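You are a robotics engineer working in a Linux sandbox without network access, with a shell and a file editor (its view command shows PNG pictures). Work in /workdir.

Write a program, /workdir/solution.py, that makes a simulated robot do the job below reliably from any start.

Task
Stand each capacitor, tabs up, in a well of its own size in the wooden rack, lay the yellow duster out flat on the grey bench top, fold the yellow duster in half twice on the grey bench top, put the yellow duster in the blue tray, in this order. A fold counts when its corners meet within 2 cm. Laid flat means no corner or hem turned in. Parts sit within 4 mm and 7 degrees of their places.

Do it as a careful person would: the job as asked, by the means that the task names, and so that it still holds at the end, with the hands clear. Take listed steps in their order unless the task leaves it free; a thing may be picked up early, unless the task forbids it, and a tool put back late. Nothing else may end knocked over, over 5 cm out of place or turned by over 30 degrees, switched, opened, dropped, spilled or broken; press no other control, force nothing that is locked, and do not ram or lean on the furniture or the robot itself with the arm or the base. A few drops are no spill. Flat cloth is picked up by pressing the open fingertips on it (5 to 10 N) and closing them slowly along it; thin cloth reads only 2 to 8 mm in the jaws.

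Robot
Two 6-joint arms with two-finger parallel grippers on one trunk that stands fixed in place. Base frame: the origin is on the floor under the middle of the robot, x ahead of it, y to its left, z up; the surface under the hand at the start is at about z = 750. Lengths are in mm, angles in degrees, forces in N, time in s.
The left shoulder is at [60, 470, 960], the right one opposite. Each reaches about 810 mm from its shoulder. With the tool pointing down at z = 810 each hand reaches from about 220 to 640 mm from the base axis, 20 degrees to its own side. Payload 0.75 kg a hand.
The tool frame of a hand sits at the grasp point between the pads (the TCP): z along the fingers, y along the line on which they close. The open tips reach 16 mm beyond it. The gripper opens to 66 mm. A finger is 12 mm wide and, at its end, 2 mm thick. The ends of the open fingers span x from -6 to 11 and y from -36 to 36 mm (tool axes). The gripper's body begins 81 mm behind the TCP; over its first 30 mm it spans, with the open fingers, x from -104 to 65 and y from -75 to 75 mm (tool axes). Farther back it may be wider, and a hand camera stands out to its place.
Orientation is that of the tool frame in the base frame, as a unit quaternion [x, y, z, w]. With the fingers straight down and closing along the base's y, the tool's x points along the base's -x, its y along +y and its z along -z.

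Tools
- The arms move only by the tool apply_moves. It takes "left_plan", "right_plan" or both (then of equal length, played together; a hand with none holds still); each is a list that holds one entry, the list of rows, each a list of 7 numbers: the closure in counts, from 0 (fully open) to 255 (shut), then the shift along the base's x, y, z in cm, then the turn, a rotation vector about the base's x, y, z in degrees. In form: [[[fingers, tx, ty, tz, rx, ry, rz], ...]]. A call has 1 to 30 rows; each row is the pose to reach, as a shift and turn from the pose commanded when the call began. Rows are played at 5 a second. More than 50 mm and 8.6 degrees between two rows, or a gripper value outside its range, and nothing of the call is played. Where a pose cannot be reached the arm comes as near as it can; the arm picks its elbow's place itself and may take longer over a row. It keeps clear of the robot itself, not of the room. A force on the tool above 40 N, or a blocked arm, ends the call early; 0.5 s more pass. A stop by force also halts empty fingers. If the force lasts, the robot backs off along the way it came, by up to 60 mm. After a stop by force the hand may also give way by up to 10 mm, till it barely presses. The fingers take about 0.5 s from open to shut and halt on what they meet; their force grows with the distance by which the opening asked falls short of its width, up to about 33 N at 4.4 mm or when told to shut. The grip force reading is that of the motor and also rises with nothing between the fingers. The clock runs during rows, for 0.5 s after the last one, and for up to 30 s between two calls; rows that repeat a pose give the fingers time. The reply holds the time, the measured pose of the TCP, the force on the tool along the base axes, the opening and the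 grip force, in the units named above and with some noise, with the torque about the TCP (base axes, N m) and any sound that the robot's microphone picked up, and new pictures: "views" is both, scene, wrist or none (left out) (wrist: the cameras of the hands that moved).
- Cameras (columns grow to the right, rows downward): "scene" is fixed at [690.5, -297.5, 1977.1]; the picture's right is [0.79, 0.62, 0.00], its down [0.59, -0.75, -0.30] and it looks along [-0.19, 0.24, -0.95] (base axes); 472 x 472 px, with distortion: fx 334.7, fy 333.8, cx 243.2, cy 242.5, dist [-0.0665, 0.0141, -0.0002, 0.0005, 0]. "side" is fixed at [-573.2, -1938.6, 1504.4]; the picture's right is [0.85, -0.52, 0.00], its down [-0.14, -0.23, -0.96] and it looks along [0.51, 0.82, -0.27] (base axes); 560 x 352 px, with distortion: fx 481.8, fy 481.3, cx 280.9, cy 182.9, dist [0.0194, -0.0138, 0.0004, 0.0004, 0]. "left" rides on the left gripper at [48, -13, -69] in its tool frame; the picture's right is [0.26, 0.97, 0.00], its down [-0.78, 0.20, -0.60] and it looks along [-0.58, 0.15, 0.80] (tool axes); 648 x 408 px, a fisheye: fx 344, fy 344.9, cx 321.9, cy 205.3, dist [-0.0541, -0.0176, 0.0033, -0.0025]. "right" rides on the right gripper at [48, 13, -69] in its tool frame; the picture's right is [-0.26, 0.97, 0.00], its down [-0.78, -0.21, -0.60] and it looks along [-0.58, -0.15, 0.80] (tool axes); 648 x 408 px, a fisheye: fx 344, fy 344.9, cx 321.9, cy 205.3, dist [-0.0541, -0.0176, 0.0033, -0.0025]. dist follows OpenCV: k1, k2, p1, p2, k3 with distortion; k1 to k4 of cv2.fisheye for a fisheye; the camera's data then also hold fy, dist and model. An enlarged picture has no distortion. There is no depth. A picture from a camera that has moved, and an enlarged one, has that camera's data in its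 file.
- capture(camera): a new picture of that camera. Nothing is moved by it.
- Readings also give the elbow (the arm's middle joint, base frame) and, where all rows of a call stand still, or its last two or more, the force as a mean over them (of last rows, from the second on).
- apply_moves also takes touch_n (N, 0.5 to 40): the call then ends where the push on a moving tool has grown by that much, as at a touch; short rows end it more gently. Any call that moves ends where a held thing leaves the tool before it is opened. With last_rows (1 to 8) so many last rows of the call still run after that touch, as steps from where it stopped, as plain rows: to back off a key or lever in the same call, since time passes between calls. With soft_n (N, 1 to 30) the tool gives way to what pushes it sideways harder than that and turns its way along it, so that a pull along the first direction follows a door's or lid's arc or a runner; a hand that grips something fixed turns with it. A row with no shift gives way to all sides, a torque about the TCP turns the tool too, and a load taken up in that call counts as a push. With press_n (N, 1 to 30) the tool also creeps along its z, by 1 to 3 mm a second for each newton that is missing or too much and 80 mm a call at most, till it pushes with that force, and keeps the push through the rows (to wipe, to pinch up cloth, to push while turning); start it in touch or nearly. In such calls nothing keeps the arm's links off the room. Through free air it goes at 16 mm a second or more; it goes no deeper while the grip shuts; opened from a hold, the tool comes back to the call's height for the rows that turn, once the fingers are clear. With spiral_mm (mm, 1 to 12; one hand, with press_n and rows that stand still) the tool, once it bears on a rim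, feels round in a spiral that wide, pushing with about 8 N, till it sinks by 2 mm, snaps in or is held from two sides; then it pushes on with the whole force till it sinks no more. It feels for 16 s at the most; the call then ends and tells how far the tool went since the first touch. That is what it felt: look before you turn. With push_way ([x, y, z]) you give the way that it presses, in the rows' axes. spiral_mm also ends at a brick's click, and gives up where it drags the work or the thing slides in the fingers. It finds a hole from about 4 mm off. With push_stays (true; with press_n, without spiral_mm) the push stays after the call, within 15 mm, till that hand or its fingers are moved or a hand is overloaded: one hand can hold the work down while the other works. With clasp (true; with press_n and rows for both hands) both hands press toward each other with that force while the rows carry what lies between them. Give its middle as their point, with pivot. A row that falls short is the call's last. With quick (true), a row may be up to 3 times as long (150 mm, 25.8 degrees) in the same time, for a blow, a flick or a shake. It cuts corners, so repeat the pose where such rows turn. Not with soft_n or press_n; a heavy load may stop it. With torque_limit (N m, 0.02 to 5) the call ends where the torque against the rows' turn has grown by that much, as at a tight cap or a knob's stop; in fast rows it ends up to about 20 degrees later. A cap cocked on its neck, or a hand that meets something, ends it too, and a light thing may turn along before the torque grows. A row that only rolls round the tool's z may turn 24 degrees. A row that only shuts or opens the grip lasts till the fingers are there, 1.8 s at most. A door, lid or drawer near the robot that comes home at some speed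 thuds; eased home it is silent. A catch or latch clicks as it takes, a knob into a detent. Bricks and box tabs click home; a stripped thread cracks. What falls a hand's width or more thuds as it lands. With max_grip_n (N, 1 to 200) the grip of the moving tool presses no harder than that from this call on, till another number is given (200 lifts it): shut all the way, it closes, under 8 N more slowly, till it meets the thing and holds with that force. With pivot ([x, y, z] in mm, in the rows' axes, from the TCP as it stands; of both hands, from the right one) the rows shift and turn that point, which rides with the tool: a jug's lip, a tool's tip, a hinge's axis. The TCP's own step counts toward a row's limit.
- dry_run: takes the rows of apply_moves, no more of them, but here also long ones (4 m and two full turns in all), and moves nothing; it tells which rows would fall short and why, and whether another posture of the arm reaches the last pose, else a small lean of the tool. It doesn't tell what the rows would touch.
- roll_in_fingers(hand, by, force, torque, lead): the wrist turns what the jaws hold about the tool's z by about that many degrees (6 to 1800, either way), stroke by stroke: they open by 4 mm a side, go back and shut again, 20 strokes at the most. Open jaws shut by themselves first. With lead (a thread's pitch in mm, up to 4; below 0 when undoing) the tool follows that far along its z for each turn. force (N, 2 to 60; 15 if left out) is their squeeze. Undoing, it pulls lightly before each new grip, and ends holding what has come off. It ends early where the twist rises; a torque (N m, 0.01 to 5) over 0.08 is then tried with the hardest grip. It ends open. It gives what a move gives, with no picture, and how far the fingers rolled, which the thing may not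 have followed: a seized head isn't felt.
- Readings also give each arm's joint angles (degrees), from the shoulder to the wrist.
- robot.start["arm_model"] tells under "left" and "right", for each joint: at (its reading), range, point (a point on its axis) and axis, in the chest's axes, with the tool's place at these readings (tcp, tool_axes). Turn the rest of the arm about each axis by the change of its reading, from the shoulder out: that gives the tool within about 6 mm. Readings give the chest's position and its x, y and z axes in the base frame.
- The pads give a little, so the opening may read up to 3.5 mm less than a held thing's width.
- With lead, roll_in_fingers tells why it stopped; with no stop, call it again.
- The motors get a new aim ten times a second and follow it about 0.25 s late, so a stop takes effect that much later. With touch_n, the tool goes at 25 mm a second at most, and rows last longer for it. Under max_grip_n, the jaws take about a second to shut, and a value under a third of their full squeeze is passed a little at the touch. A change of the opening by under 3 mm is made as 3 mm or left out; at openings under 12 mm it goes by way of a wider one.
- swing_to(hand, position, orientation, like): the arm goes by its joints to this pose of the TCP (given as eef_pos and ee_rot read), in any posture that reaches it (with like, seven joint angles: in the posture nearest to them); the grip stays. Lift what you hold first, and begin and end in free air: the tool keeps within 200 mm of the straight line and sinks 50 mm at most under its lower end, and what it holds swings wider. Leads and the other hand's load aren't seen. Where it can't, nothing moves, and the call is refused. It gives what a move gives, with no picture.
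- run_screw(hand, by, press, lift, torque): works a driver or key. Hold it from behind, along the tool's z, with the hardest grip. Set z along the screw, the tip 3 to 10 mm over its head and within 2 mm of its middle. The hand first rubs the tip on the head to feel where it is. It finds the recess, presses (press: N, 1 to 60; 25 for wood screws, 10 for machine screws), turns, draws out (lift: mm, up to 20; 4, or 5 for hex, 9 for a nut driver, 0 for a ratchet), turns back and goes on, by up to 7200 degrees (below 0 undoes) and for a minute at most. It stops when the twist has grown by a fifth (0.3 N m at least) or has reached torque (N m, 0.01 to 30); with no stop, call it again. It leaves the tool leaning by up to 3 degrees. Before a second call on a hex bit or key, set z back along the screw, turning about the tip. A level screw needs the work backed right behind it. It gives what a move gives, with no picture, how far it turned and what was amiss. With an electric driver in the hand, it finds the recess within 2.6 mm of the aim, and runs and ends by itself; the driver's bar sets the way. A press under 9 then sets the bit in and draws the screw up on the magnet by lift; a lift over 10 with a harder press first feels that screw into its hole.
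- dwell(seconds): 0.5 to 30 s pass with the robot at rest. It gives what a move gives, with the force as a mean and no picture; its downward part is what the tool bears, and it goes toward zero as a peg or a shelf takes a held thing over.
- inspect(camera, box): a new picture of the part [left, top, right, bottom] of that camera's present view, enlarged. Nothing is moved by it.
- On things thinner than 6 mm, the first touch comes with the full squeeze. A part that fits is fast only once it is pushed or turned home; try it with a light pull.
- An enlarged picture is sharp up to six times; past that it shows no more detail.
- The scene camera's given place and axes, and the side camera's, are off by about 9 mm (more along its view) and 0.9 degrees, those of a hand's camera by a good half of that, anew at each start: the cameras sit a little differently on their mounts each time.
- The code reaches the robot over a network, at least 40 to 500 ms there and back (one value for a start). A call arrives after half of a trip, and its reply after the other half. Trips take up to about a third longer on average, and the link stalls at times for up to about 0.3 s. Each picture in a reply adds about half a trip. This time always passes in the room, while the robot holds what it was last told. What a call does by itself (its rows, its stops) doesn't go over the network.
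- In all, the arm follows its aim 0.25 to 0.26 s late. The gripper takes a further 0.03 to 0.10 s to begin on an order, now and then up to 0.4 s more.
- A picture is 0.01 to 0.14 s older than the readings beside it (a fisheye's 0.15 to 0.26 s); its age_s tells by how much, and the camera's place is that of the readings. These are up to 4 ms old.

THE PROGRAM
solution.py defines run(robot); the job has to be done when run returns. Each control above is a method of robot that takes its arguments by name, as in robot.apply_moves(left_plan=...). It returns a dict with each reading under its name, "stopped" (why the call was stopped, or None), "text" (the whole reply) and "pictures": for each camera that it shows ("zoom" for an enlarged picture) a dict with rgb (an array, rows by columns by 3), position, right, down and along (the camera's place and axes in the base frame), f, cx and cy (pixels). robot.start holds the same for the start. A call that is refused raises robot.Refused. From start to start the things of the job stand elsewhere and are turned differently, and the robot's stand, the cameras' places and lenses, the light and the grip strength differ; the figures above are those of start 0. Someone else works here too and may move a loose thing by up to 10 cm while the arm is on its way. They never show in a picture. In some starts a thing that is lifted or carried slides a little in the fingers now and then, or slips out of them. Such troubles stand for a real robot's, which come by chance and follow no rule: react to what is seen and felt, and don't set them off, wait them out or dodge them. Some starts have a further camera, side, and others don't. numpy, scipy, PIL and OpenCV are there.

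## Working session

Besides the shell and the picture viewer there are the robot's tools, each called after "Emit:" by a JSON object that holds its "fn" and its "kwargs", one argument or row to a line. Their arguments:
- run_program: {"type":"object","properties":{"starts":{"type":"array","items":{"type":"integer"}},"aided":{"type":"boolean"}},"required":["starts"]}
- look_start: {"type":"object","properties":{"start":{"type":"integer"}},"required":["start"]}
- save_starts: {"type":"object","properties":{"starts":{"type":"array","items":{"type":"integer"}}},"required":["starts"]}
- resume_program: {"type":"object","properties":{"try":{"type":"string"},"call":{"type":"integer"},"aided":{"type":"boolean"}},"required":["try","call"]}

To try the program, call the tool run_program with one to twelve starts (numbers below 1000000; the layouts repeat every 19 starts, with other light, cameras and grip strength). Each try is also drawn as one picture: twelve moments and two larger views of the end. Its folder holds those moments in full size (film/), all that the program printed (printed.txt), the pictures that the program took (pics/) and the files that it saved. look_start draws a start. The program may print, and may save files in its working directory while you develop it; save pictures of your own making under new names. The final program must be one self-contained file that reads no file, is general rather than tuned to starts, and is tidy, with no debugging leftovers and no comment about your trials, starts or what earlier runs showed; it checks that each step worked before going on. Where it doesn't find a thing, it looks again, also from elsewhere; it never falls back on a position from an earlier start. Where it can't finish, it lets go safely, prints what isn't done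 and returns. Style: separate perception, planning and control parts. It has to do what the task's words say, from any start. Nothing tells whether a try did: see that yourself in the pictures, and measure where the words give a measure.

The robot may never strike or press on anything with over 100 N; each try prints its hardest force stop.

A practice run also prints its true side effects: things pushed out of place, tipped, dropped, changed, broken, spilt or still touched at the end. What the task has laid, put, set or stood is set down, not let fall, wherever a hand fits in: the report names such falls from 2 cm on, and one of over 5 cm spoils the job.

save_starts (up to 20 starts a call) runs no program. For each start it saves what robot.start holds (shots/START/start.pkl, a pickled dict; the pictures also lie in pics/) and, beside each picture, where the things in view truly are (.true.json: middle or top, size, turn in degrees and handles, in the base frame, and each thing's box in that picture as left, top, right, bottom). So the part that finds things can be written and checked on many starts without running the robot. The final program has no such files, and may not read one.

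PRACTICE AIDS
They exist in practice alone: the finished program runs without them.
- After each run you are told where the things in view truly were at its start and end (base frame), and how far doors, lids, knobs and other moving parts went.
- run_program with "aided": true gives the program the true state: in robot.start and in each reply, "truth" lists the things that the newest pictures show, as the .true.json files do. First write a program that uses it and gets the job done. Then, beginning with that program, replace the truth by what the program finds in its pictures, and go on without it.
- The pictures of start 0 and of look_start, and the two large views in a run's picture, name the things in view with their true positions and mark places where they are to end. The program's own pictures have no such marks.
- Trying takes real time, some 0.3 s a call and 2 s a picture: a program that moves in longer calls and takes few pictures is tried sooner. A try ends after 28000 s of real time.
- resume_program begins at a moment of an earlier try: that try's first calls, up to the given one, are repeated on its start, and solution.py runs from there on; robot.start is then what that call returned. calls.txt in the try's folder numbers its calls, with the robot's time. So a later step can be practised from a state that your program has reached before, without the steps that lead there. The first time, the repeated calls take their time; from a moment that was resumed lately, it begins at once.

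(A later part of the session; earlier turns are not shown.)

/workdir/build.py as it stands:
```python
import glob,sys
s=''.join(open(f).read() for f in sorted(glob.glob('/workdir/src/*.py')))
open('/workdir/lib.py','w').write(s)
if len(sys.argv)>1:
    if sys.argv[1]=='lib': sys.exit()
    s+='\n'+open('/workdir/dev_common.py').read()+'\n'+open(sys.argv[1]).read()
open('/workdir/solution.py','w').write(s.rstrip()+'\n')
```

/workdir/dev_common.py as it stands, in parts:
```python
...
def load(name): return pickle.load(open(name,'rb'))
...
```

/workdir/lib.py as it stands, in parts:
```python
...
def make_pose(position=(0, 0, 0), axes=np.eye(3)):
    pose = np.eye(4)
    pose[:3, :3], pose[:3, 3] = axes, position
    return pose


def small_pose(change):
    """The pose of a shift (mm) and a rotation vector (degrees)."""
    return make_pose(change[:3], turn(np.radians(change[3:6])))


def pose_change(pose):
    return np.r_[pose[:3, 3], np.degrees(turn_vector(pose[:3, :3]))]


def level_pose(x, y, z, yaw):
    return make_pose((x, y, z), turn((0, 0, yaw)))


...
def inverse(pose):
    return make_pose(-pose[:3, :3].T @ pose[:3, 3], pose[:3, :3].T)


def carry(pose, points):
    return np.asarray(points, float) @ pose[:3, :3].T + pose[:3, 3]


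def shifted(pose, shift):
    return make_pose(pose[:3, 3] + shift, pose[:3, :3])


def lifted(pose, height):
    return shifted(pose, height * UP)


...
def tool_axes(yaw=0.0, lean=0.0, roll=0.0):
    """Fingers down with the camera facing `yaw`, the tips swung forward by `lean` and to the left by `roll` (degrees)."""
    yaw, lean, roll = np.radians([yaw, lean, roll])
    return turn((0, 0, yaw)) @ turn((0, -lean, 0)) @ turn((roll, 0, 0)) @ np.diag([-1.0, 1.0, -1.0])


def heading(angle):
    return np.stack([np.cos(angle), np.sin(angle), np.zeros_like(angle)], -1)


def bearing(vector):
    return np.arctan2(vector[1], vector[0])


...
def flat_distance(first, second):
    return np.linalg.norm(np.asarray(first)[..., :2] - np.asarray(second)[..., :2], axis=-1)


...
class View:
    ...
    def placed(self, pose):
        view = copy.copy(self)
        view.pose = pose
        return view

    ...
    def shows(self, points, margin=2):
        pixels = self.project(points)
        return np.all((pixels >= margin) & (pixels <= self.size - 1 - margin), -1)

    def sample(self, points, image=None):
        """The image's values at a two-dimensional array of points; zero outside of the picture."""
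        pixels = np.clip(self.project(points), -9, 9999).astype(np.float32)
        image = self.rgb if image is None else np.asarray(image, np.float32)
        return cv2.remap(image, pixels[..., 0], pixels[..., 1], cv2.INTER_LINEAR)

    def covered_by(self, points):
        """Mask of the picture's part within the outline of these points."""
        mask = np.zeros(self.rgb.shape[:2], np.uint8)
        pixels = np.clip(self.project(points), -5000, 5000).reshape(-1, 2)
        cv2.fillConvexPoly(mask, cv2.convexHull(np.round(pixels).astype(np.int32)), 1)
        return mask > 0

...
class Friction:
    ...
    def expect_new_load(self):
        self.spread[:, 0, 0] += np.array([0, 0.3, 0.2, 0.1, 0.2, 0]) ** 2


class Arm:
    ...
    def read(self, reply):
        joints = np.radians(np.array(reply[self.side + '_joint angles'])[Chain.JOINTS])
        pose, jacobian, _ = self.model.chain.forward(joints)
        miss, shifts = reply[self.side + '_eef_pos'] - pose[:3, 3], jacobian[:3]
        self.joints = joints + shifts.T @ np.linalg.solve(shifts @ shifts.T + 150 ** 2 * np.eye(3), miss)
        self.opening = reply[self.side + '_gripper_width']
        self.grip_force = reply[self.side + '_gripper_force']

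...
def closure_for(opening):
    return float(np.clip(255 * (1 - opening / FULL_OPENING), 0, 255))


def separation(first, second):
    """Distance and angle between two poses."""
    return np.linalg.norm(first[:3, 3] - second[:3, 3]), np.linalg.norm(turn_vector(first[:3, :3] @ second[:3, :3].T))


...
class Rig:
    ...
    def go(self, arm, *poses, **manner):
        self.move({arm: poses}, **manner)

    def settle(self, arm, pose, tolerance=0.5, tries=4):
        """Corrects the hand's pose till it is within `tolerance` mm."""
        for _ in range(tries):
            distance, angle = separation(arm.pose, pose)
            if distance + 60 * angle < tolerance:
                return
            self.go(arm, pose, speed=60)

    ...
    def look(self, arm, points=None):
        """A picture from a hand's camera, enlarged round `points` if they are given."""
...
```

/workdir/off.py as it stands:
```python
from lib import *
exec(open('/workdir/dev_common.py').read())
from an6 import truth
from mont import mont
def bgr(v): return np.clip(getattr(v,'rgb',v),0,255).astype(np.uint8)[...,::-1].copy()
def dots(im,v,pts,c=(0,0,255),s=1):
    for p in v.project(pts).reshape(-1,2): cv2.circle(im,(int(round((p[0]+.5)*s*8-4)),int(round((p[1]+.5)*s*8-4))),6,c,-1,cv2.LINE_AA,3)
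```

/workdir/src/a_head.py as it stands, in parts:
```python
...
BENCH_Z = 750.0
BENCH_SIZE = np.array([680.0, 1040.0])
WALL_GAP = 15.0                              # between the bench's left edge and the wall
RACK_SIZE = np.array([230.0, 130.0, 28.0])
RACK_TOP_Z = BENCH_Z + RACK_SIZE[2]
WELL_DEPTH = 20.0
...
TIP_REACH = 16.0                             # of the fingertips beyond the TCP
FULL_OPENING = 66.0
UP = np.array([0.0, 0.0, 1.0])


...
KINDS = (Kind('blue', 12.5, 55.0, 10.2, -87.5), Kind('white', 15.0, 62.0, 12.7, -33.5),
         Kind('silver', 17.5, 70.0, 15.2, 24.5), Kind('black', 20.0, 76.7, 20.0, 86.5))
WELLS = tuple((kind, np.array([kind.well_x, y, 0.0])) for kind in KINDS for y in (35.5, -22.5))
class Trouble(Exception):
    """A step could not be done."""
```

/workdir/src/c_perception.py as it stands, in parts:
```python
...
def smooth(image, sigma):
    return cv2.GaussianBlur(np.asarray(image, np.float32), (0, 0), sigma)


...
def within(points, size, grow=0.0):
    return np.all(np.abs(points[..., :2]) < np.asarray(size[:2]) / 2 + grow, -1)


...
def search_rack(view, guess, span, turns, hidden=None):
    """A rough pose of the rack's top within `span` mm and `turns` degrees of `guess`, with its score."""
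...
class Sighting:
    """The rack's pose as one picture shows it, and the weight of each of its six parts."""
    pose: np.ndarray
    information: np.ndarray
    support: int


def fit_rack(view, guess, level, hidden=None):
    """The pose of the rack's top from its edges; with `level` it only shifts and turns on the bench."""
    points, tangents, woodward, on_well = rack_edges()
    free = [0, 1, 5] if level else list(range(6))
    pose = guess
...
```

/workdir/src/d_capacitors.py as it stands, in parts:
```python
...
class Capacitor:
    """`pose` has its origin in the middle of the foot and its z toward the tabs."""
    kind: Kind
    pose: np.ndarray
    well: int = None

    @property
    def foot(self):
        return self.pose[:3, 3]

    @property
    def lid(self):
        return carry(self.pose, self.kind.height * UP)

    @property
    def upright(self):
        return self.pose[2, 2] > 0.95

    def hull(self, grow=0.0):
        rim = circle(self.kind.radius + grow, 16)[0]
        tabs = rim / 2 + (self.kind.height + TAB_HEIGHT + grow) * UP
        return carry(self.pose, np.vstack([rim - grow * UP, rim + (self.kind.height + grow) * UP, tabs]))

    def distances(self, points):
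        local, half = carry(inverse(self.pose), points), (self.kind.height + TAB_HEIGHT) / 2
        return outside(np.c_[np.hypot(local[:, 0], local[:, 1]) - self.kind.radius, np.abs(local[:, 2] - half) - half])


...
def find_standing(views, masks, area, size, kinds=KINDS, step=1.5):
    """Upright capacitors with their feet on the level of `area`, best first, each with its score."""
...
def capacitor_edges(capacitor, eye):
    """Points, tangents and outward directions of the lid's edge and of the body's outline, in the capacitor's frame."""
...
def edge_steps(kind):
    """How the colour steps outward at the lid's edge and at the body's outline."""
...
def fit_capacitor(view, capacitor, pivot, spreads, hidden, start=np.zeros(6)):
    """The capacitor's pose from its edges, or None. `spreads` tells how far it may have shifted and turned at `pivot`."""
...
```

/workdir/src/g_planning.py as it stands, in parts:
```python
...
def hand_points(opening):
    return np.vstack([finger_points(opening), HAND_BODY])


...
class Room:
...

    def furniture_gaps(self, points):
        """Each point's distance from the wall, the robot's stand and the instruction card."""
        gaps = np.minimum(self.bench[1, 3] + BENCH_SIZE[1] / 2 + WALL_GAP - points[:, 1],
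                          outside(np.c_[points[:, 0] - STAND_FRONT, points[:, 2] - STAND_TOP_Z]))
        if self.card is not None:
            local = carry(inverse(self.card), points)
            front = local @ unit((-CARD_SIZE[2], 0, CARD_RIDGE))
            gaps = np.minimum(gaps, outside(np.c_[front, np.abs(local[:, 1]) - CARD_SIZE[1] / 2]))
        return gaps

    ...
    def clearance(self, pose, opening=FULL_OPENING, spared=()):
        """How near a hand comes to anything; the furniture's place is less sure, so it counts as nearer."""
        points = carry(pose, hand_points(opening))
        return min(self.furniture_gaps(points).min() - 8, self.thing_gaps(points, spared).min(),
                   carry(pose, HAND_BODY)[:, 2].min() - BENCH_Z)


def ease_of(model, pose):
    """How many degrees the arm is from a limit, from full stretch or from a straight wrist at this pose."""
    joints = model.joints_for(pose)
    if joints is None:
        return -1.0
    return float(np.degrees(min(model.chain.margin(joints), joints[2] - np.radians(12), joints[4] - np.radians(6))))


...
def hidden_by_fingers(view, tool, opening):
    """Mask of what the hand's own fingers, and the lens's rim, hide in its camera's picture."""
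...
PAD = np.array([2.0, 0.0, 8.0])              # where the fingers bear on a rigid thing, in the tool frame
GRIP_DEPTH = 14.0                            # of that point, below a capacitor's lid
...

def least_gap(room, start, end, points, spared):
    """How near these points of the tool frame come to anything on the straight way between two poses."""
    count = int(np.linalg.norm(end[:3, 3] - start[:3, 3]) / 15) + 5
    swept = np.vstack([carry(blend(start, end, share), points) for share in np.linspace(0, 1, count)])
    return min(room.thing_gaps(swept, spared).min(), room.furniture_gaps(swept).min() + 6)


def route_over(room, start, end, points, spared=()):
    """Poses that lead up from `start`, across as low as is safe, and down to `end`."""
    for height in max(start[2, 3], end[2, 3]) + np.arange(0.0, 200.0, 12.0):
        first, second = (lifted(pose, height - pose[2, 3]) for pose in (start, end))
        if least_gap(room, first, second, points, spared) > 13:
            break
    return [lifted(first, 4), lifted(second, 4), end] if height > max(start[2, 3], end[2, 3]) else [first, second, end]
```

View /workdir/v/a.png

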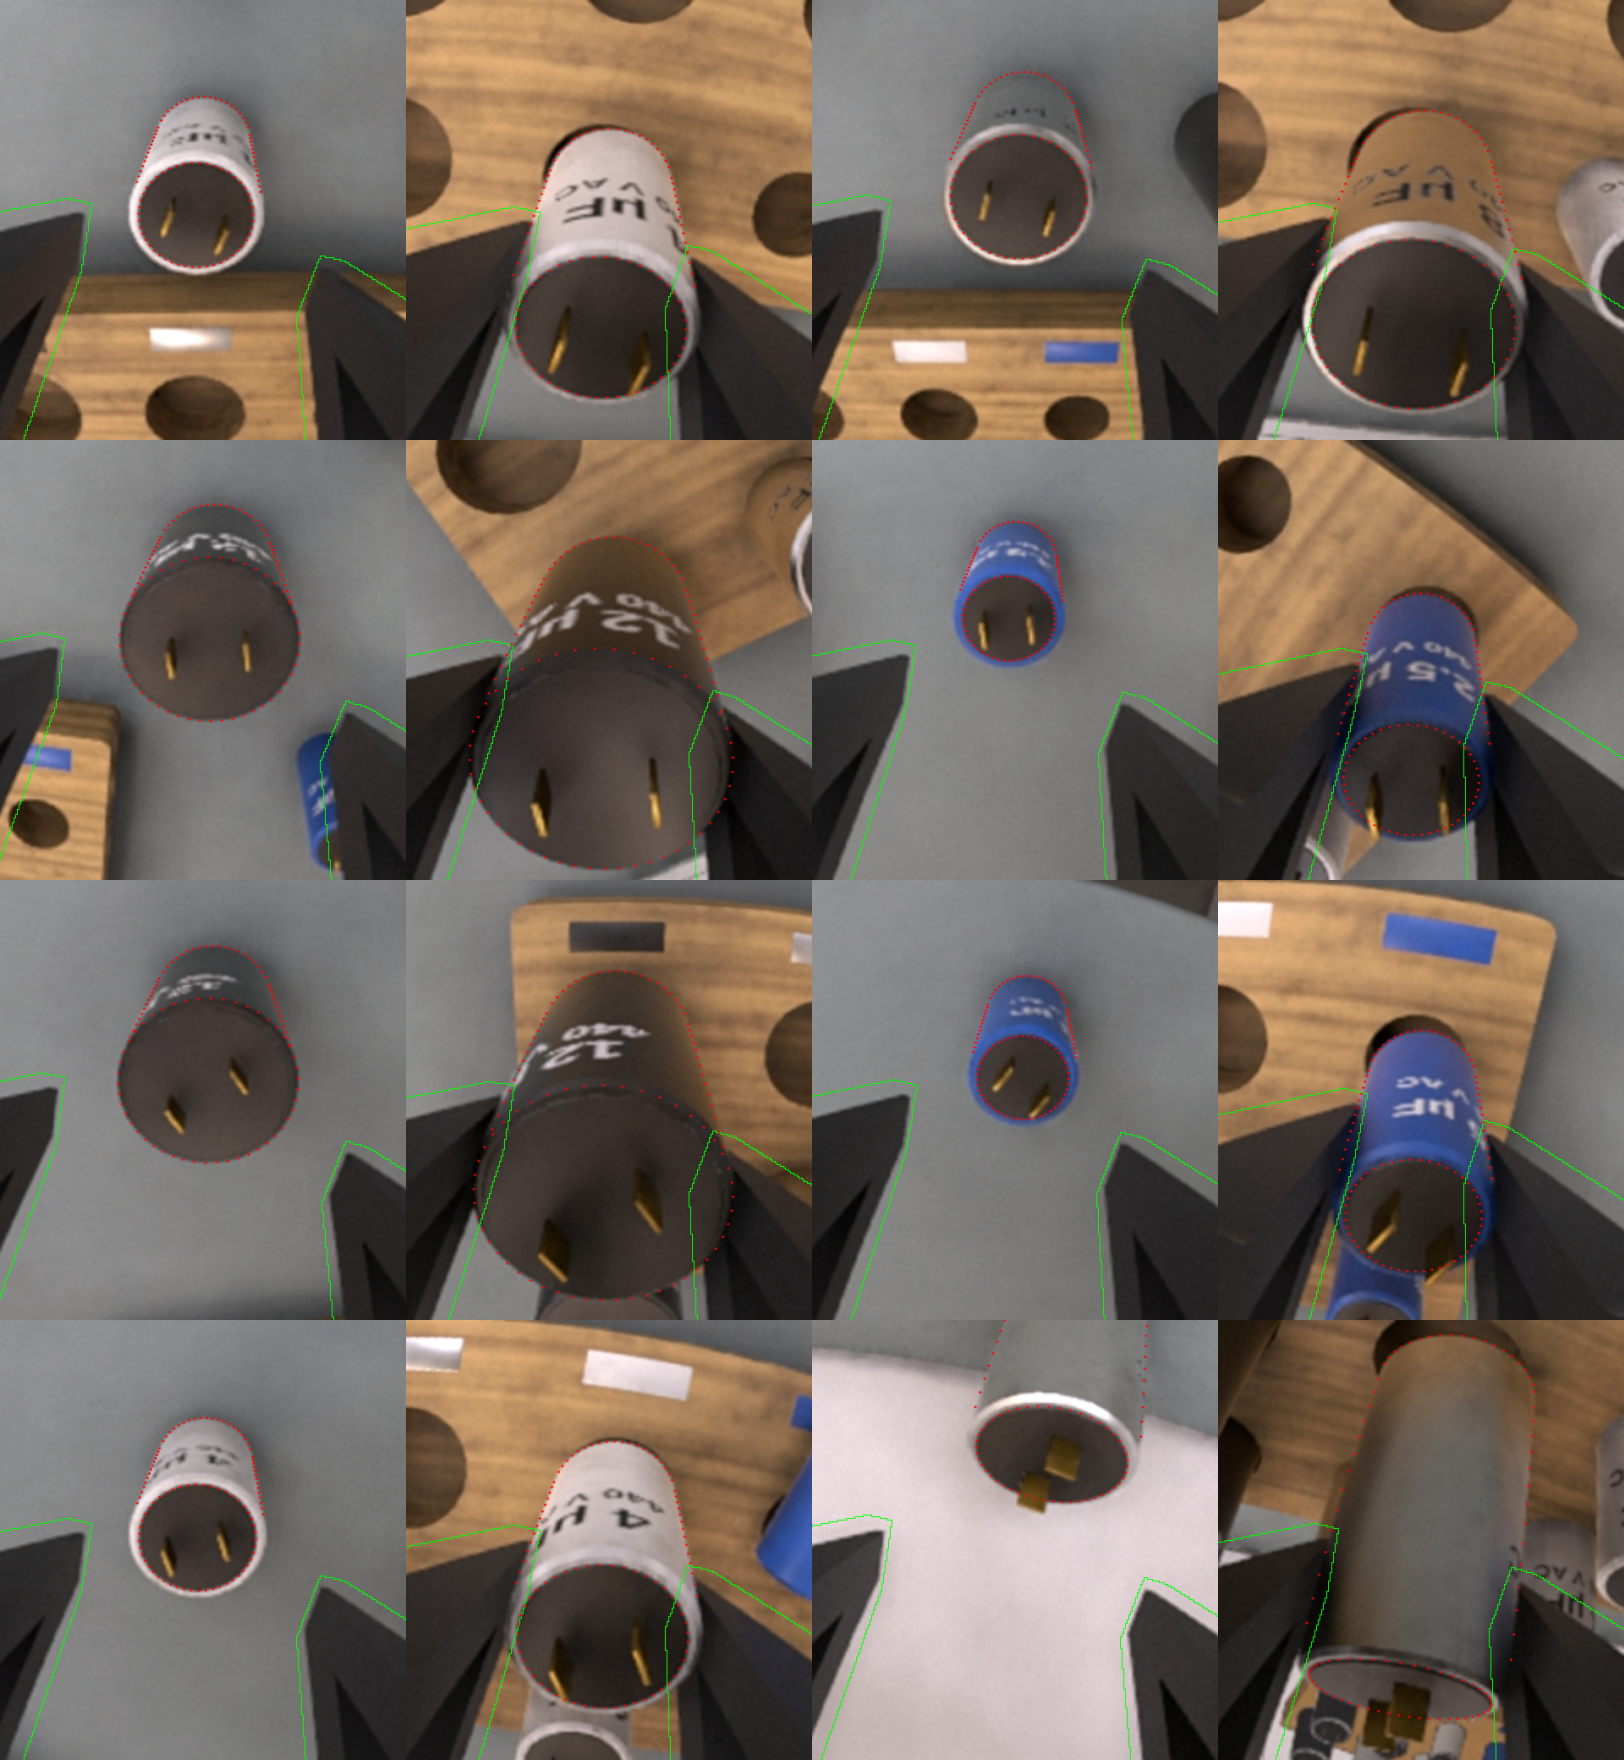

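```bash
cd /workdir
python3 - <<'EOF'
s=open('/workdir/src/d_capacitors.py').read()
s+='''

def find_held(view, kind, tool, held, hidden):
    """A held capacitor's pose in the tool frame, or None. It may have slid or swung in the fingers since it was `held`."""
    pivot = tool @ make_pose(PAD)
    seat = inverse(pivot) @ tool @ held
    changes = np.array([(x, 0, z, 0, swing, 0) for x in np.arange(-9, 9.1, 1.5) for z in np.arange(-4, 18.1, 2)
                        for swing in np.arange(-24, 25, 3)])
    poses = np.array([pivot @ small_pose(change) @ seat for change in changes])
    rgb, scores = smooth(view.rgb, 1.0), -0.0012 * np.linalg.norm(changes * (1, 0, 1, 0, 0.5, 0), axis=1)
    for (points, _, outwards), step in zip(capacitor_edges(Capacitor(kind, tool @ held), view.position), edge_steps(kind)):
        inner, outer = (np.einsum('nij,pj->npi', poses[:, :3, :3], points + side * outwards) + poses[:, None, :3, 3]
                        for side in (-1.2, 1.2))
        scores += np.mean(np.clip(step(view.sample(inner, rgb), view.sample(outer, rgb)), 0, 0.35) * view.shows(outer), 1)
    change = changes[scores.argmax()]
    slid = np.abs(change / (1.5, 1, 2, 1, 3, 1)).max() > 1.1
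    pose = fit_capacitor(view, Capacitor(kind, tool @ held), pivot, (2, 0.5, 2, 0.7, 4, 0.01) if slid else (1, 0.5, 1, 0.7, 1.5, 0.01),
                         hidden, change if slid else np.zeros(6))
    return None if pose is None else inverse(tool) @ pose
'''
open('/workdir/src/d_capacitors.py','w').write(s)
s=open('/workdir/src/a_head.py').read()
s=s.replace("FULL_OPENING = 66.0\n","FULL_OPENING = 66.0\nPAD = np.array([2.0, 0.0, 8.0])              # where the fingers bear on a rigid thing, in the tool frame\n")
open('/workdir/src/a_head.py','w').write(s)
s=open('/workdir/src/g_planning.py').read()
a=s.index("PAD = ");b=s.index("def least_gap")
s=s[:a]+'''GRIP_DEPTH = 14.0                            # of the pads, below a capacitor's lid
GRIP_ROOM, RELEASE_ROOM = 14.0, 8.0          # by how much the fingers open wider than a capacitor


def upright_hold(kind, lean):
    """The pose in the tool frame of an upright capacitor that is taken with this lean."""
    axes = tool_axes(0, lean)
    return inverse(make_pose((kind.height - GRIP_DEPTH) * UP - axes @ PAD, axes))


def hand_for(held, foot, yaw):
    """The hand's pose that stands a held capacitor on `foot`."""
    return level_pose(*foot, np.radians(yaw)) @ inverse(held)


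def best_yaw(room, model, capacitor, held, foot, room_to_open):
    """The merit and the yaw of the best way to come down on `foot` with this hold; the yaw is None if there is no way."""
    best, opening = (-np.inf, None), 2 * capacitor.kind.radius + room_to_open
    natural = np.degrees(bearing(foot - model.chain.shoulder)) / 2
    for yaw in sorted(np.arange(-120.0, 121.0, 10.0), key=lambda yaw: abs(yaw - natural)):
        pose, detour = hand_for(held, foot, yaw), 0.06 * abs(yaw - natural)
        if 9.0 - detour <= best[0]:
            break
        gap = min(room.clearance(lifted(pose, height), opening, (capacitor,)) for height in (0, 20, 45))
        if gap > 1.5:
            ease = min(ease_of(model, lifted(pose, height)) for height in (-5, 110))
            merit = min(gap, 9.0) - detour - 0.3 * max(0.0, 20 - ease)
            if ease > 4 and merit > best[0]:
                best = (merit, yaw)
    return best


def plan_transfer(room, model, capacitor, well):
    """Merit, lean and yaw for taking a capacitor such that it can be stood in this well; None if there is no way."""
    plans = []
    for lean in (0.0, 10.0, 20.0, 28.0, 36.0):
        held = upright_hold(capacitor.kind, lean)
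        first, yaw = best_yaw(room, model, capacitor, held, capacitor.foot, GRIP_ROOM)
        second, _ = best_yaw(room, model, capacitor, held, room.well_floor(well), RELEASE_ROOM)
        if np.isfinite(first + second):
            plans.append((first + second - 0.1 * lean, lean, yaw))
            if plans[-1][0] > 14:
                break
    return max(plans, default=None)


def next_transfer(room, model):
    """The capacitor to take next, its well, and the lean and yaw of the grip; those near the rack go first."""
    best = None
    for capacitor in sorted(room.loose_capacitors(), key=lambda each: flat_distance(each.foot, room.rack[:3, 3])):
        for well in room.free_wells(capacitor.kind):
            plan = plan_transfer(room, model, capacitor, well) if capacitor.upright else None
            if plan is not None:
                if best is None or plan[0] > best[0]:
                    best = (plan[0], capacitor, well, *plan[1:])
                break
        if best is not None and best[0] > 11:
            break
    return None if best is None else best[1:]


def scouting_poses(room, model, centre):
    """Poses from which the left hand's camera sees the bench round `centre` from all sides."""
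    poses = []
    for x, y, yaw in ((-20, -150, 10), (-90, -20, 0), (-20, 110, -5), (70, 100, -10), (80, -90, 10)):
        for back, lean in ((0, 0), (40, 5), (80, 10), (120, 20), (170, 30)):
            place = np.array([max(centre[0] + x - back, 270), min(centre[1] + y, room.wall - 130), 985.0])
            pose = make_pose(place, tool_axes(yaw, lean))
            if ease_of(model, pose) > 8 and room.clearance(pose) > 25:
                poses.append(pose)
                break
    return poses


'''+s[b:]
s=s.replace('''    def furniture_gaps(self, points):''','''    @property
    def wall(self):
        return self.bench[1, 3] + BENCH_SIZE[1] / 2 + WALL_GAP

    def well_floor(self, well):
        return carry(self.rack, WELLS[well][1]) - WELL_DEPTH * UP

    def free_wells(self, kind):
        taken = [each.well for each in self.capacitors]
        return [well for well, (size, _) in enumerate(WELLS) if size is kind and well not in taken]

    def loose_capacitors(self):
        return [each for each in self.capacitors if each.well is None]

    def place_rack(self, pose):
        self.rack = pose
        for each in self.capacitors:
            if each.well is not None:
                each.pose = make_pose(self.well_floor(each.well))

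    def furniture_gaps(self, points):''').replace("np.minimum(self.bench[1, 3] + BENCH_SIZE[1] / 2 + WALL_GAP - points[:, 1],\n                          outside","np.minimum(self.wall - points[:, 1], outside")
s=s.replace("size is kind and","size == kind and")
s=s.replace('''def route_over(room, start, end, points, spared=()):
    """Poses that lead up from `start`, across as low as is safe, and down to `end`."""
    for height in max(start[2, 3], end[2, 3]) + np.arange(0.0, 200.0, 12.0):
        first, second = (lifted(pose, height - pose[2, 3]) for pose in (start, end))
        if least_gap(room, first, second, points, spared) > 13:
            break
    return [lifted(first, 4), lifted(second, 4), end] if height > max(start[2, 3], end[2, 3]) else [first, second, end]
''','''def route_over(room, start, end, points, spared=(), floor=0.0):
    """Poses that lead up from `start`, across as low as is safe but not under `floor`, and down to `end`."""
    for height in max(min(start[2, 3], end[2, 3]), floor) + np.arange(0.0, 200.0, 12.0):
        first, second = (lifted(pose, max(0.0, height - pose[2, 3])) for pose in (start, end))
        if least_gap(room, first, second, points, spared) > 14:
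            break
    return [first, second, end]
''')
open('/workdir/src/g_planning.py','w').write(s)
EOF
cat > src/k_racking.py <<'EOF'


# ======================================================================================================
# The job: the capacitors
# ======================================================================================================

TRAVEL_Z = 875.0                             # an empty hand at this height passes over everything that stands


def travel(rig, room, arm, pose):
    """Takes an empty hand to a pose, over the things on the bench."""
    rig.go(arm, *route_over(room, arm.pose, pose, hand_points(FULL_OPENING), floor=TRAVEL_Z))


def hand_view(rig, arm):
    """A picture from a hand's camera and the mask of what its fingers hide."""
    view = rig.look(arm)
    return view, hidden_by_fingers(view, arm.pose, arm.opening)


def track_rack(room, view, hidden, span, turns):
    """Corrects the rack's pose from a picture; tells whether that showed it well enough."""
    for each in room.capacitors:
        hidden = hidden | view.covered_by(each.hull(1.5))
    for guess in (room.rack, search_rack(view, room.rack, span, turns, hidden)[1]):
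        sighting = fit_rack(view, guess, level=True, hidden=hidden)
        if sighting is not None and sighting.sure:
            room.place_rack(sighting.pose)
            return True
    return False


def list_capacitors(room, views, masks):
    """Replaces what is known of the capacitors by what these views show."""
    middle = level_pose(room.bench[0, 3] - 100, room.wall - 330, BENCH_Z, 0)
    found = find_standing(views, masks, middle, (500, 660))
    seated = find_standing(views, masks, lifted(room.rack, -WELL_DEPTH), RACK_SIZE + 30)
    room.capacitors = []
    for well, (kind, _) in enumerate(WELLS):
        if any(each.kind == kind and flat_distance(each.foot, room.well_floor(well)) < 5 for _, each in seated):
            room.capacitors.append(Capacitor(kind, make_pose(room.well_floor(well)), well))
    for _, each in found:
        on_bench = each.foot[0] > room.bench[0, 3] - BENCH_SIZE[0] / 2 and each.foot[1] < room.wall - WALL_GAP
        if on_bench and not within(carry(inverse(room.rack), each.foot), RACK_SIZE, 5):
            if sum(other.kind == each.kind for other in room.capacitors) < 2:
                room.capacitors.append(each)


def scout(rig, room, centre):
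    """Looks for the rack and all capacitors anew, from round `centre`."""
    arm, pictures = rig.left, []
    arm.closure = 0.0
    for pose in scouting_poses(room, arm.model, centre):
        travel(rig, room, arm, pose)
        pictures.append(hand_view(rig, arm))
    any(track_rack(room, view, hidden, 130, 32) for view, hidden in pictures[::-1])
    list_capacitors(room, *zip(*pictures))


def sight_standing(rig, arm, capacitor):
    """Looks at a capacitor from just above it; gives its foot, or None if it isn't there."""
    view, hidden = hand_view(rig, arm)
    found = find_standing([view], [hidden], make_pose(capacitor.foot), (110, 110), (capacitor.kind,), step=1.0)
    for score, each in found:
        if score > 0.3 and flat_distance(each.foot, capacitor.foot) < 20:
            pose = fit_capacitor(view, each, each.pose, (3, 3, 0.5, 0.01, 0.01, 0.01), hidden)
            return None if pose is None else pose[:3, 3]
    return None


def holds(arm, kind):
    return -4.5 < arm.opening - 2 * kind.radius < 2.5 and arm.grip_force > 8


def take_capacitor(rig, room, capacitor, lean, yaw):
    """Grips an upright capacitor; gives its pose in the tool frame."""
    arm, kind = rig.left, capacitor.kind
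    hold = upright_hold(kind, lean)
    arm.closure = closure_for(2 * kind.radius + GRIP_ROOM)
    travel(rig, room, arm, lifted(hand_for(hold, capacitor.foot, yaw), 48))
    foot = sight_standing(rig, arm, capacitor)
    if foot is None or flat_distance(foot, capacitor.foot) > 7:
        raise Trouble(f'the {kind.name} capacitor is not where it was')
    capacitor.pose = make_pose(foot)
    grip = hand_for(hold, foot, yaw)
    rig.go(arm, lifted(grip, 30), grip, speed=80)
    rig.settle(arm, grip, tolerance=2.0, tries=2)
    rig.grip({arm: 0.0}, rows=4)
    if not holds(arm, kind):
        raise Trouble(f'the fingers missed the {kind.name} capacitor')
    arm.friction.expect_new_load()
    return shifted(hold, (inverse(arm.pose) @ make_pose(foot) - hold)[:3, 3] * (1, 0, 1))


def look_at_hold(rig, room, capacitor, held, span, turns):
    """Sees how the capacitor lies in the fingers and where the rack is; gives the hold, and whether the rack showed."""
    arm = rig.left
    view, hidden = hand_view(rig, arm)
    if not holds(arm, capacitor.kind):
        raise Trouble(f'the {capacitor.kind.name} capacitor has slipped out')
    seen = find_held(view, capacitor.kind, arm.pose, held, hidden)
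    held = held if seen is None else seen
    capacitor.pose = arm.pose @ held
    return held, track_rack(room, view, hidden, span, turns)


def carry_capacitor(rig, room, capacitor, held, pose):
    arm = rig.left
    points = np.vstack([hand_points(arm.opening), Capacitor(capacitor.kind, held).hull()])
    rig.go(arm, *route_over(room, arm.pose, pose, points, (capacitor,)), speed=120)


def find_rack_again(rig, room, capacitor, held, well):
    """Looks for the rack from above and behind the well, with the capacitor in hand; gives the hold."""
    arm = rig.left
    for back, height in ((70, 50), (110, 120), (160, 190)):
        place = room.well_floor(well) + (-back, 0, WELL_DEPTH + height)
        place[:2] = (place[:2] + (room.rack[:2, 3] - (back, 0))) / 2
        carry_capacitor(rig, room, capacitor, held, hand_for(held, place, 0.0))
        held, seen = look_at_hold(rig, room, capacitor, held, 130, 32)
        if seen:
            return held
    raise Trouble('the rack is not to be seen')


def let_go(rig, capacitor, rise):
    arm = rig.left
    rig.grip({arm: 2 * capacitor.kind.radius + RELEASE_ROOM}, rows=2)
    arm.friction.expect_new_load()
    rig.go(arm, lifted(arm.pose, rise), speed=100, free=False)


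def stand_in_well(rig, room, capacitor, held, well):
    """Lowers a held capacitor into a well; if it meets the rim, it is lifted and aimed anew."""
    arm = rig.left
    for attempt in range(9):
        _, yaw = best_yaw(room, arm.model, capacitor, held, room.well_floor(well), RELEASE_ROOM)
        if yaw is None:
            raise Trouble(f'there is no way into the {capacitor.kind.name} well')
        aside = (attempt > 1) * 1.5 * heading(2.4 * attempt)

        def over_rim(height):
            return hand_for(held, room.well_floor(well) + aside + (WELL_DEPTH + height) * UP, yaw)

        carry_capacitor(rig, room, capacitor, held, over_rim(18))
        aimed = over_rim(0)
        held, seen = look_at_hold(rig, room, capacitor, held, 30, 8)
        if separation(aimed, over_rim(0))[0] > 8:
            continue
        if not seen and attempt % 3 == 0:
            held = find_rack_again(rig, room, capacitor, held, well)
            continue
        rig.go(arm, over_rim(4), speed=50)
        rig.settle(arm, over_rim(4), tolerance=1.3, tries=3)
        rig.go(arm, over_rim(-7), speed=20, free=False)
        if (arm.pose @ held)[2, 3] < RACK_TOP_Z - 3.5:
            rig.go(arm, over_rim(-WELL_DEPTH - 1.5), speed=30, free=False)
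            if (arm.pose @ held)[2, 3] < RACK_TOP_Z - WELL_DEPTH + 5:
                capacitor.well, capacitor.pose = well, make_pose(room.well_floor(well))
                let_go(rig, capacitor, 50)
                return
        rig.go(arm, over_rim(18), speed=50, free=False)
    raise Trouble(f'the {capacitor.kind.name} capacitor does not go into its well')
EOF
python3 - <<'EOF'
s=open('/workdir/src/c_perception.py').read()
s=s.replace('''    support: int

''','''    support: int

    @property
    def sure(self):
        return self.support >= 30 and np.linalg.eigvalsh(self.information)[0] > 8

''',1)
open('/workdir/src/c_perception.py','w').write(s)
EOF
python3 build.py lib; cat > an17.py <<'EOF'
from off import *
D=load('runs/010_start0/views.pkl');K={k.name:k for k in KINDS};ims=[];used=[];placed=[]
for d in D: d[1].rgb=d[1].rgb.astype(np.float32)
for n in range(8):
    H,C,W,Dn,A=D[5*n:5*n+5];k=K[H[4]];w=next(i for i,(kk,_) in enumerate(WELLS) if kk is k and i not in used);used.append(w)
    hid=lambda d:hidden_by_fingers(d[1],d[2],d[3])
    t=time.time();F=find_standing([H[1]],[hid(H)],make_pose(H[5][:3,3]),(110,110),KINDS,1.0);print(k.name,[(round(float(s),2),c.kind.name,c.foot-H[5][:3,3]) for s,c in F],round(time.time()-t,2))
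    held=inverse(C[2])@C[5]
    for ch in ((0,0,0,0,0,0),(3,0,-6,0,0,0),(0,0,0,0,12,0)):
        t=time.time();h=find_held(W[1],k,W[2],make_pose(PAD)@small_pose(ch)@make_pose(-PAD)@held,hid(W));print('    ',None if h is None else pose_change(inverse(held)@h),round(time.time()-t,2),end='')
    print()
    for d in (H,W,A):
        hh=hid(d)
        for o in placed+[Capacitor(k,d[5])]: hh|=d[1].covered_by(o.hull(1.5))
        t=time.time();sc,g=search_rack(d[1],d[6],30,8,hh)
        for gg in (d[6],g):
            s=fit_rack(d[1],gg,True,hh);print('     ',d[0],s and (pose_change(inverse(d[6])@s.pose)[[0,1,5]],s.support,np.linalg.eigvalsh(s.information)[0].round()),end='')
        print('  %.2f'%sc,round(time.time()-t,2))
    placed.append(Capacitor(k,Dn[5]))
EOF
python3 an17.py
```

```text
white [(0.8, 'white', array([ 0., -1.,  0.]))] 0.09
     [ 0.52 -0.34  1.17 -0.22 -0.29  0.  ] 0.25     [ 0.46 -0.34  1.57 -0.18 -0.48  0.  ] 0.24     [ 0.45 -0.35  1.58 -0.19 -0.48 -0.02] 0.22
      hover (array([ 0.37,  0.84, -0.05]), 144, np.float64(11.0))      hover (array([ 0.37,  0.84, -0.05]), 144, np.float64(11.0))  0.46 0.1
      well (array([-0.25,  0.18, -0.02]), 138, np.float64(64.0))      well (array([-0.25,  0.18, -0.02]), 138, np.float64(64.0))  0.43 0.11
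      after (array([ 0.11,  4.19, -1.  ]), 123, np.float64(42.0))      after (array([ 0.11,  4.19, -1.  ]), 123, np.float64(42.0))  0.45 0.11
silver [(0.75, 'silver', array([ 0.,  0.,  0.])), (0.26, 'silver', array([-2., 55.,  0.]))] 0.06
     [ 0.19 -0.13  0.62  0.02 -0.25  0.  ] 0.23     [ 0.14 -0.14  0.92  0.02 -0.38  0.  ] 0.22     [ 0.14 -0.15  0.92  0.02 -0.37  0.  ] 0.22
      hover (array([ 0.72,  4.3 , -1.09]), 167, np.float64(19.0))      hover (array([ 0.72,  4.3 , -1.09]), 167, np.float64(19.0))  0.40 0.11
      well (array([-0.04,  4.31, -0.99]), 140, np.float64(66.0))      well (array([-0.04,  4.31, -0.99]), 140, np.float64(65.0))  0.43 0.12
      after (array([ 1.23,  2.49,  0.41]), 106, np.float64(50.0))      after (array([ 1.23,  2.49,  0.41]), 106, np.float64(50.0))  0.42 0.11
black [(0.8, 'black', array([ 1.,  1.,  0.]))] 0.06
     [ 19.26  -0.1    5.2   -0.04 -17.41  -0.07] 0.31     [ 19.64  -0.06   3.91  -0.04 -17.46  -0.07] 0.36     [ 17.21  -0.09  -0.72   0.18 -13.36  -0.03] 0.29
      hover (array([ 1.71,  1.64,  0.28]), 71, np.float64(2.0))      hover (array([ 1.71,  1.64,  0.28]), 71, np.float64(2.0))  0.22 0.12
      well None      well None  0.15 0.15
      after None      after None  0.12 0.04
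blue [(0.93, 'blue', array([-1., -1.,  0.]))] 0.07
     [-0.54  0.18  0.39  0.06  0.12  0.  ] 0.26     [-0.89  0.07  1.63  0.1  -0.43 -0.  ] 0.25     [-0.67  0.14  0.82  0.07 -0.05  0.01] 0.25
      hover (array([ 1.02,  1.43,  0.71]), 77, np.float64(4.0))      hover (array([ 1.02,  1.43,  0.71]), 77, np.float64(4.0))  0.17 0.09
      well (array([ 0.87,  1.23,  0.65]), 71, np.float64(8.0))      well (array([ 0.87,  1.23,  0.65]), 71, np.float64(8.0))  0.25 0.11
      after (array([ 0.64,  4.09, -1.21]), 69, np.float64(12.0))      after (array([ 0.64,  4.1 , -1.21]), 69, np.float64(12.0))  0.29 0.11
black [(0.79, 'black', array([ 1.,  1.,  0.]))] 0.07
     [ 0.46 -0.43 -0.75 -0.08  0.42 -0.  ] 0.31     [ 0.6  -0.38 -1.55  0.06  0.81 -0.  ] 0.25     [ 0.61 -0.4  -1.56  0.04  0.81  0.  ] 0.24
      hover (array([ 1.49,  4.92, -1.25]), 60, np.float64(1.0))      hover (array([ 1.49,  4.92, -1.25]), 60, np.float64(1.0))  0.25 0.1
      well (array([ 0.4 ,  4.75, -1.11]), 117, np.float64(24.0))      well (array([ 0.4 ,  4.75, -1.11]), 117, np.float64(24.0))  0.38 0.1
      after (array([ 0.68,  1.43,  0.62]), 121, np.float64(20.0))      after (array([ 0.68,  1.43,  0.62]), 121, np.float64(20.0))  0.38 0.1
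blue [(0.91, 'blue', array([ 0.,  0.,  0.])), (0.34, 'silver', array([-55.,  33.,   0.]))] 0.06
     [ 1.09  0.05  0.5  -0.1  -0.53 -0.  ] 0.22     [ 0.95 -0.01  1.2  -0.08 -0.89 -0.  ] 0.21     [ 1.37  0.12 -0.27 -0.13 -0.26 -0.01] 0.22
      hover (array([ 1.83,  0.96,  0.55]), 66, np.float64(2.0))      hover (array([ 1.83,  0.96,  0.55]), 66, np.float64(2.0))  0.27 0.1
      well (array([ 1.03,  0.77,  0.63]), 90, np.float64(35.0))      well (array([ 1.03,  0.77,  0.63]), 90, np.float64(35.0))  0.24 0.12
      after (array([-0.14,  0.25, -0.17]), 80, np.float64(23.0))      after (array([-0.14,  0.25, -0.17]), 80, np.float64(23.0))  0.24 0.11
white [(0.86, 'white', array([ 0., -1.,  0.]))] 0.06
     [-0.12 -0.03  0.65  0.39 -0.17  0.  ] 0.21     [-0.21 -0.05  1.08  0.43 -0.34  0.  ] 0.21     [-0.21 -0.05  1.07  0.42 -0.34  0.04] 0.21
      hover None      hover None  0.09 0.03
      well (array([ 0.02,  0.91, -0.25]), 46, np.float64(4.0))      well (array([ 0.02,  0.91, -0.25]), 46, np.float64(4.0))  0.19 0.11
      after (array([ 1.1 ,  2.06, -1.83]), 41, np.float64(3.0))      after (array([ 1.1 ,  2.06, -1.82]), 41, np.float64(3.0))  0.22 0.11
silver [(0.59, 'silver', array([-1.,  0.,  0.]))] 0.07
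     [ 1.85  0.06  0.42  0.2  -0.84  0.14] 0.23     [ 2.38  0.23 -0.42  0.19  0.25  0.14] 0.25     [ 2.51  0.25 -0.77  0.16  0.72  0.15] 0.26
      hover None      hover None  0.00 0.03
      well None      well None  0.06 0.04
      after None      after None  0.06 0.04
```

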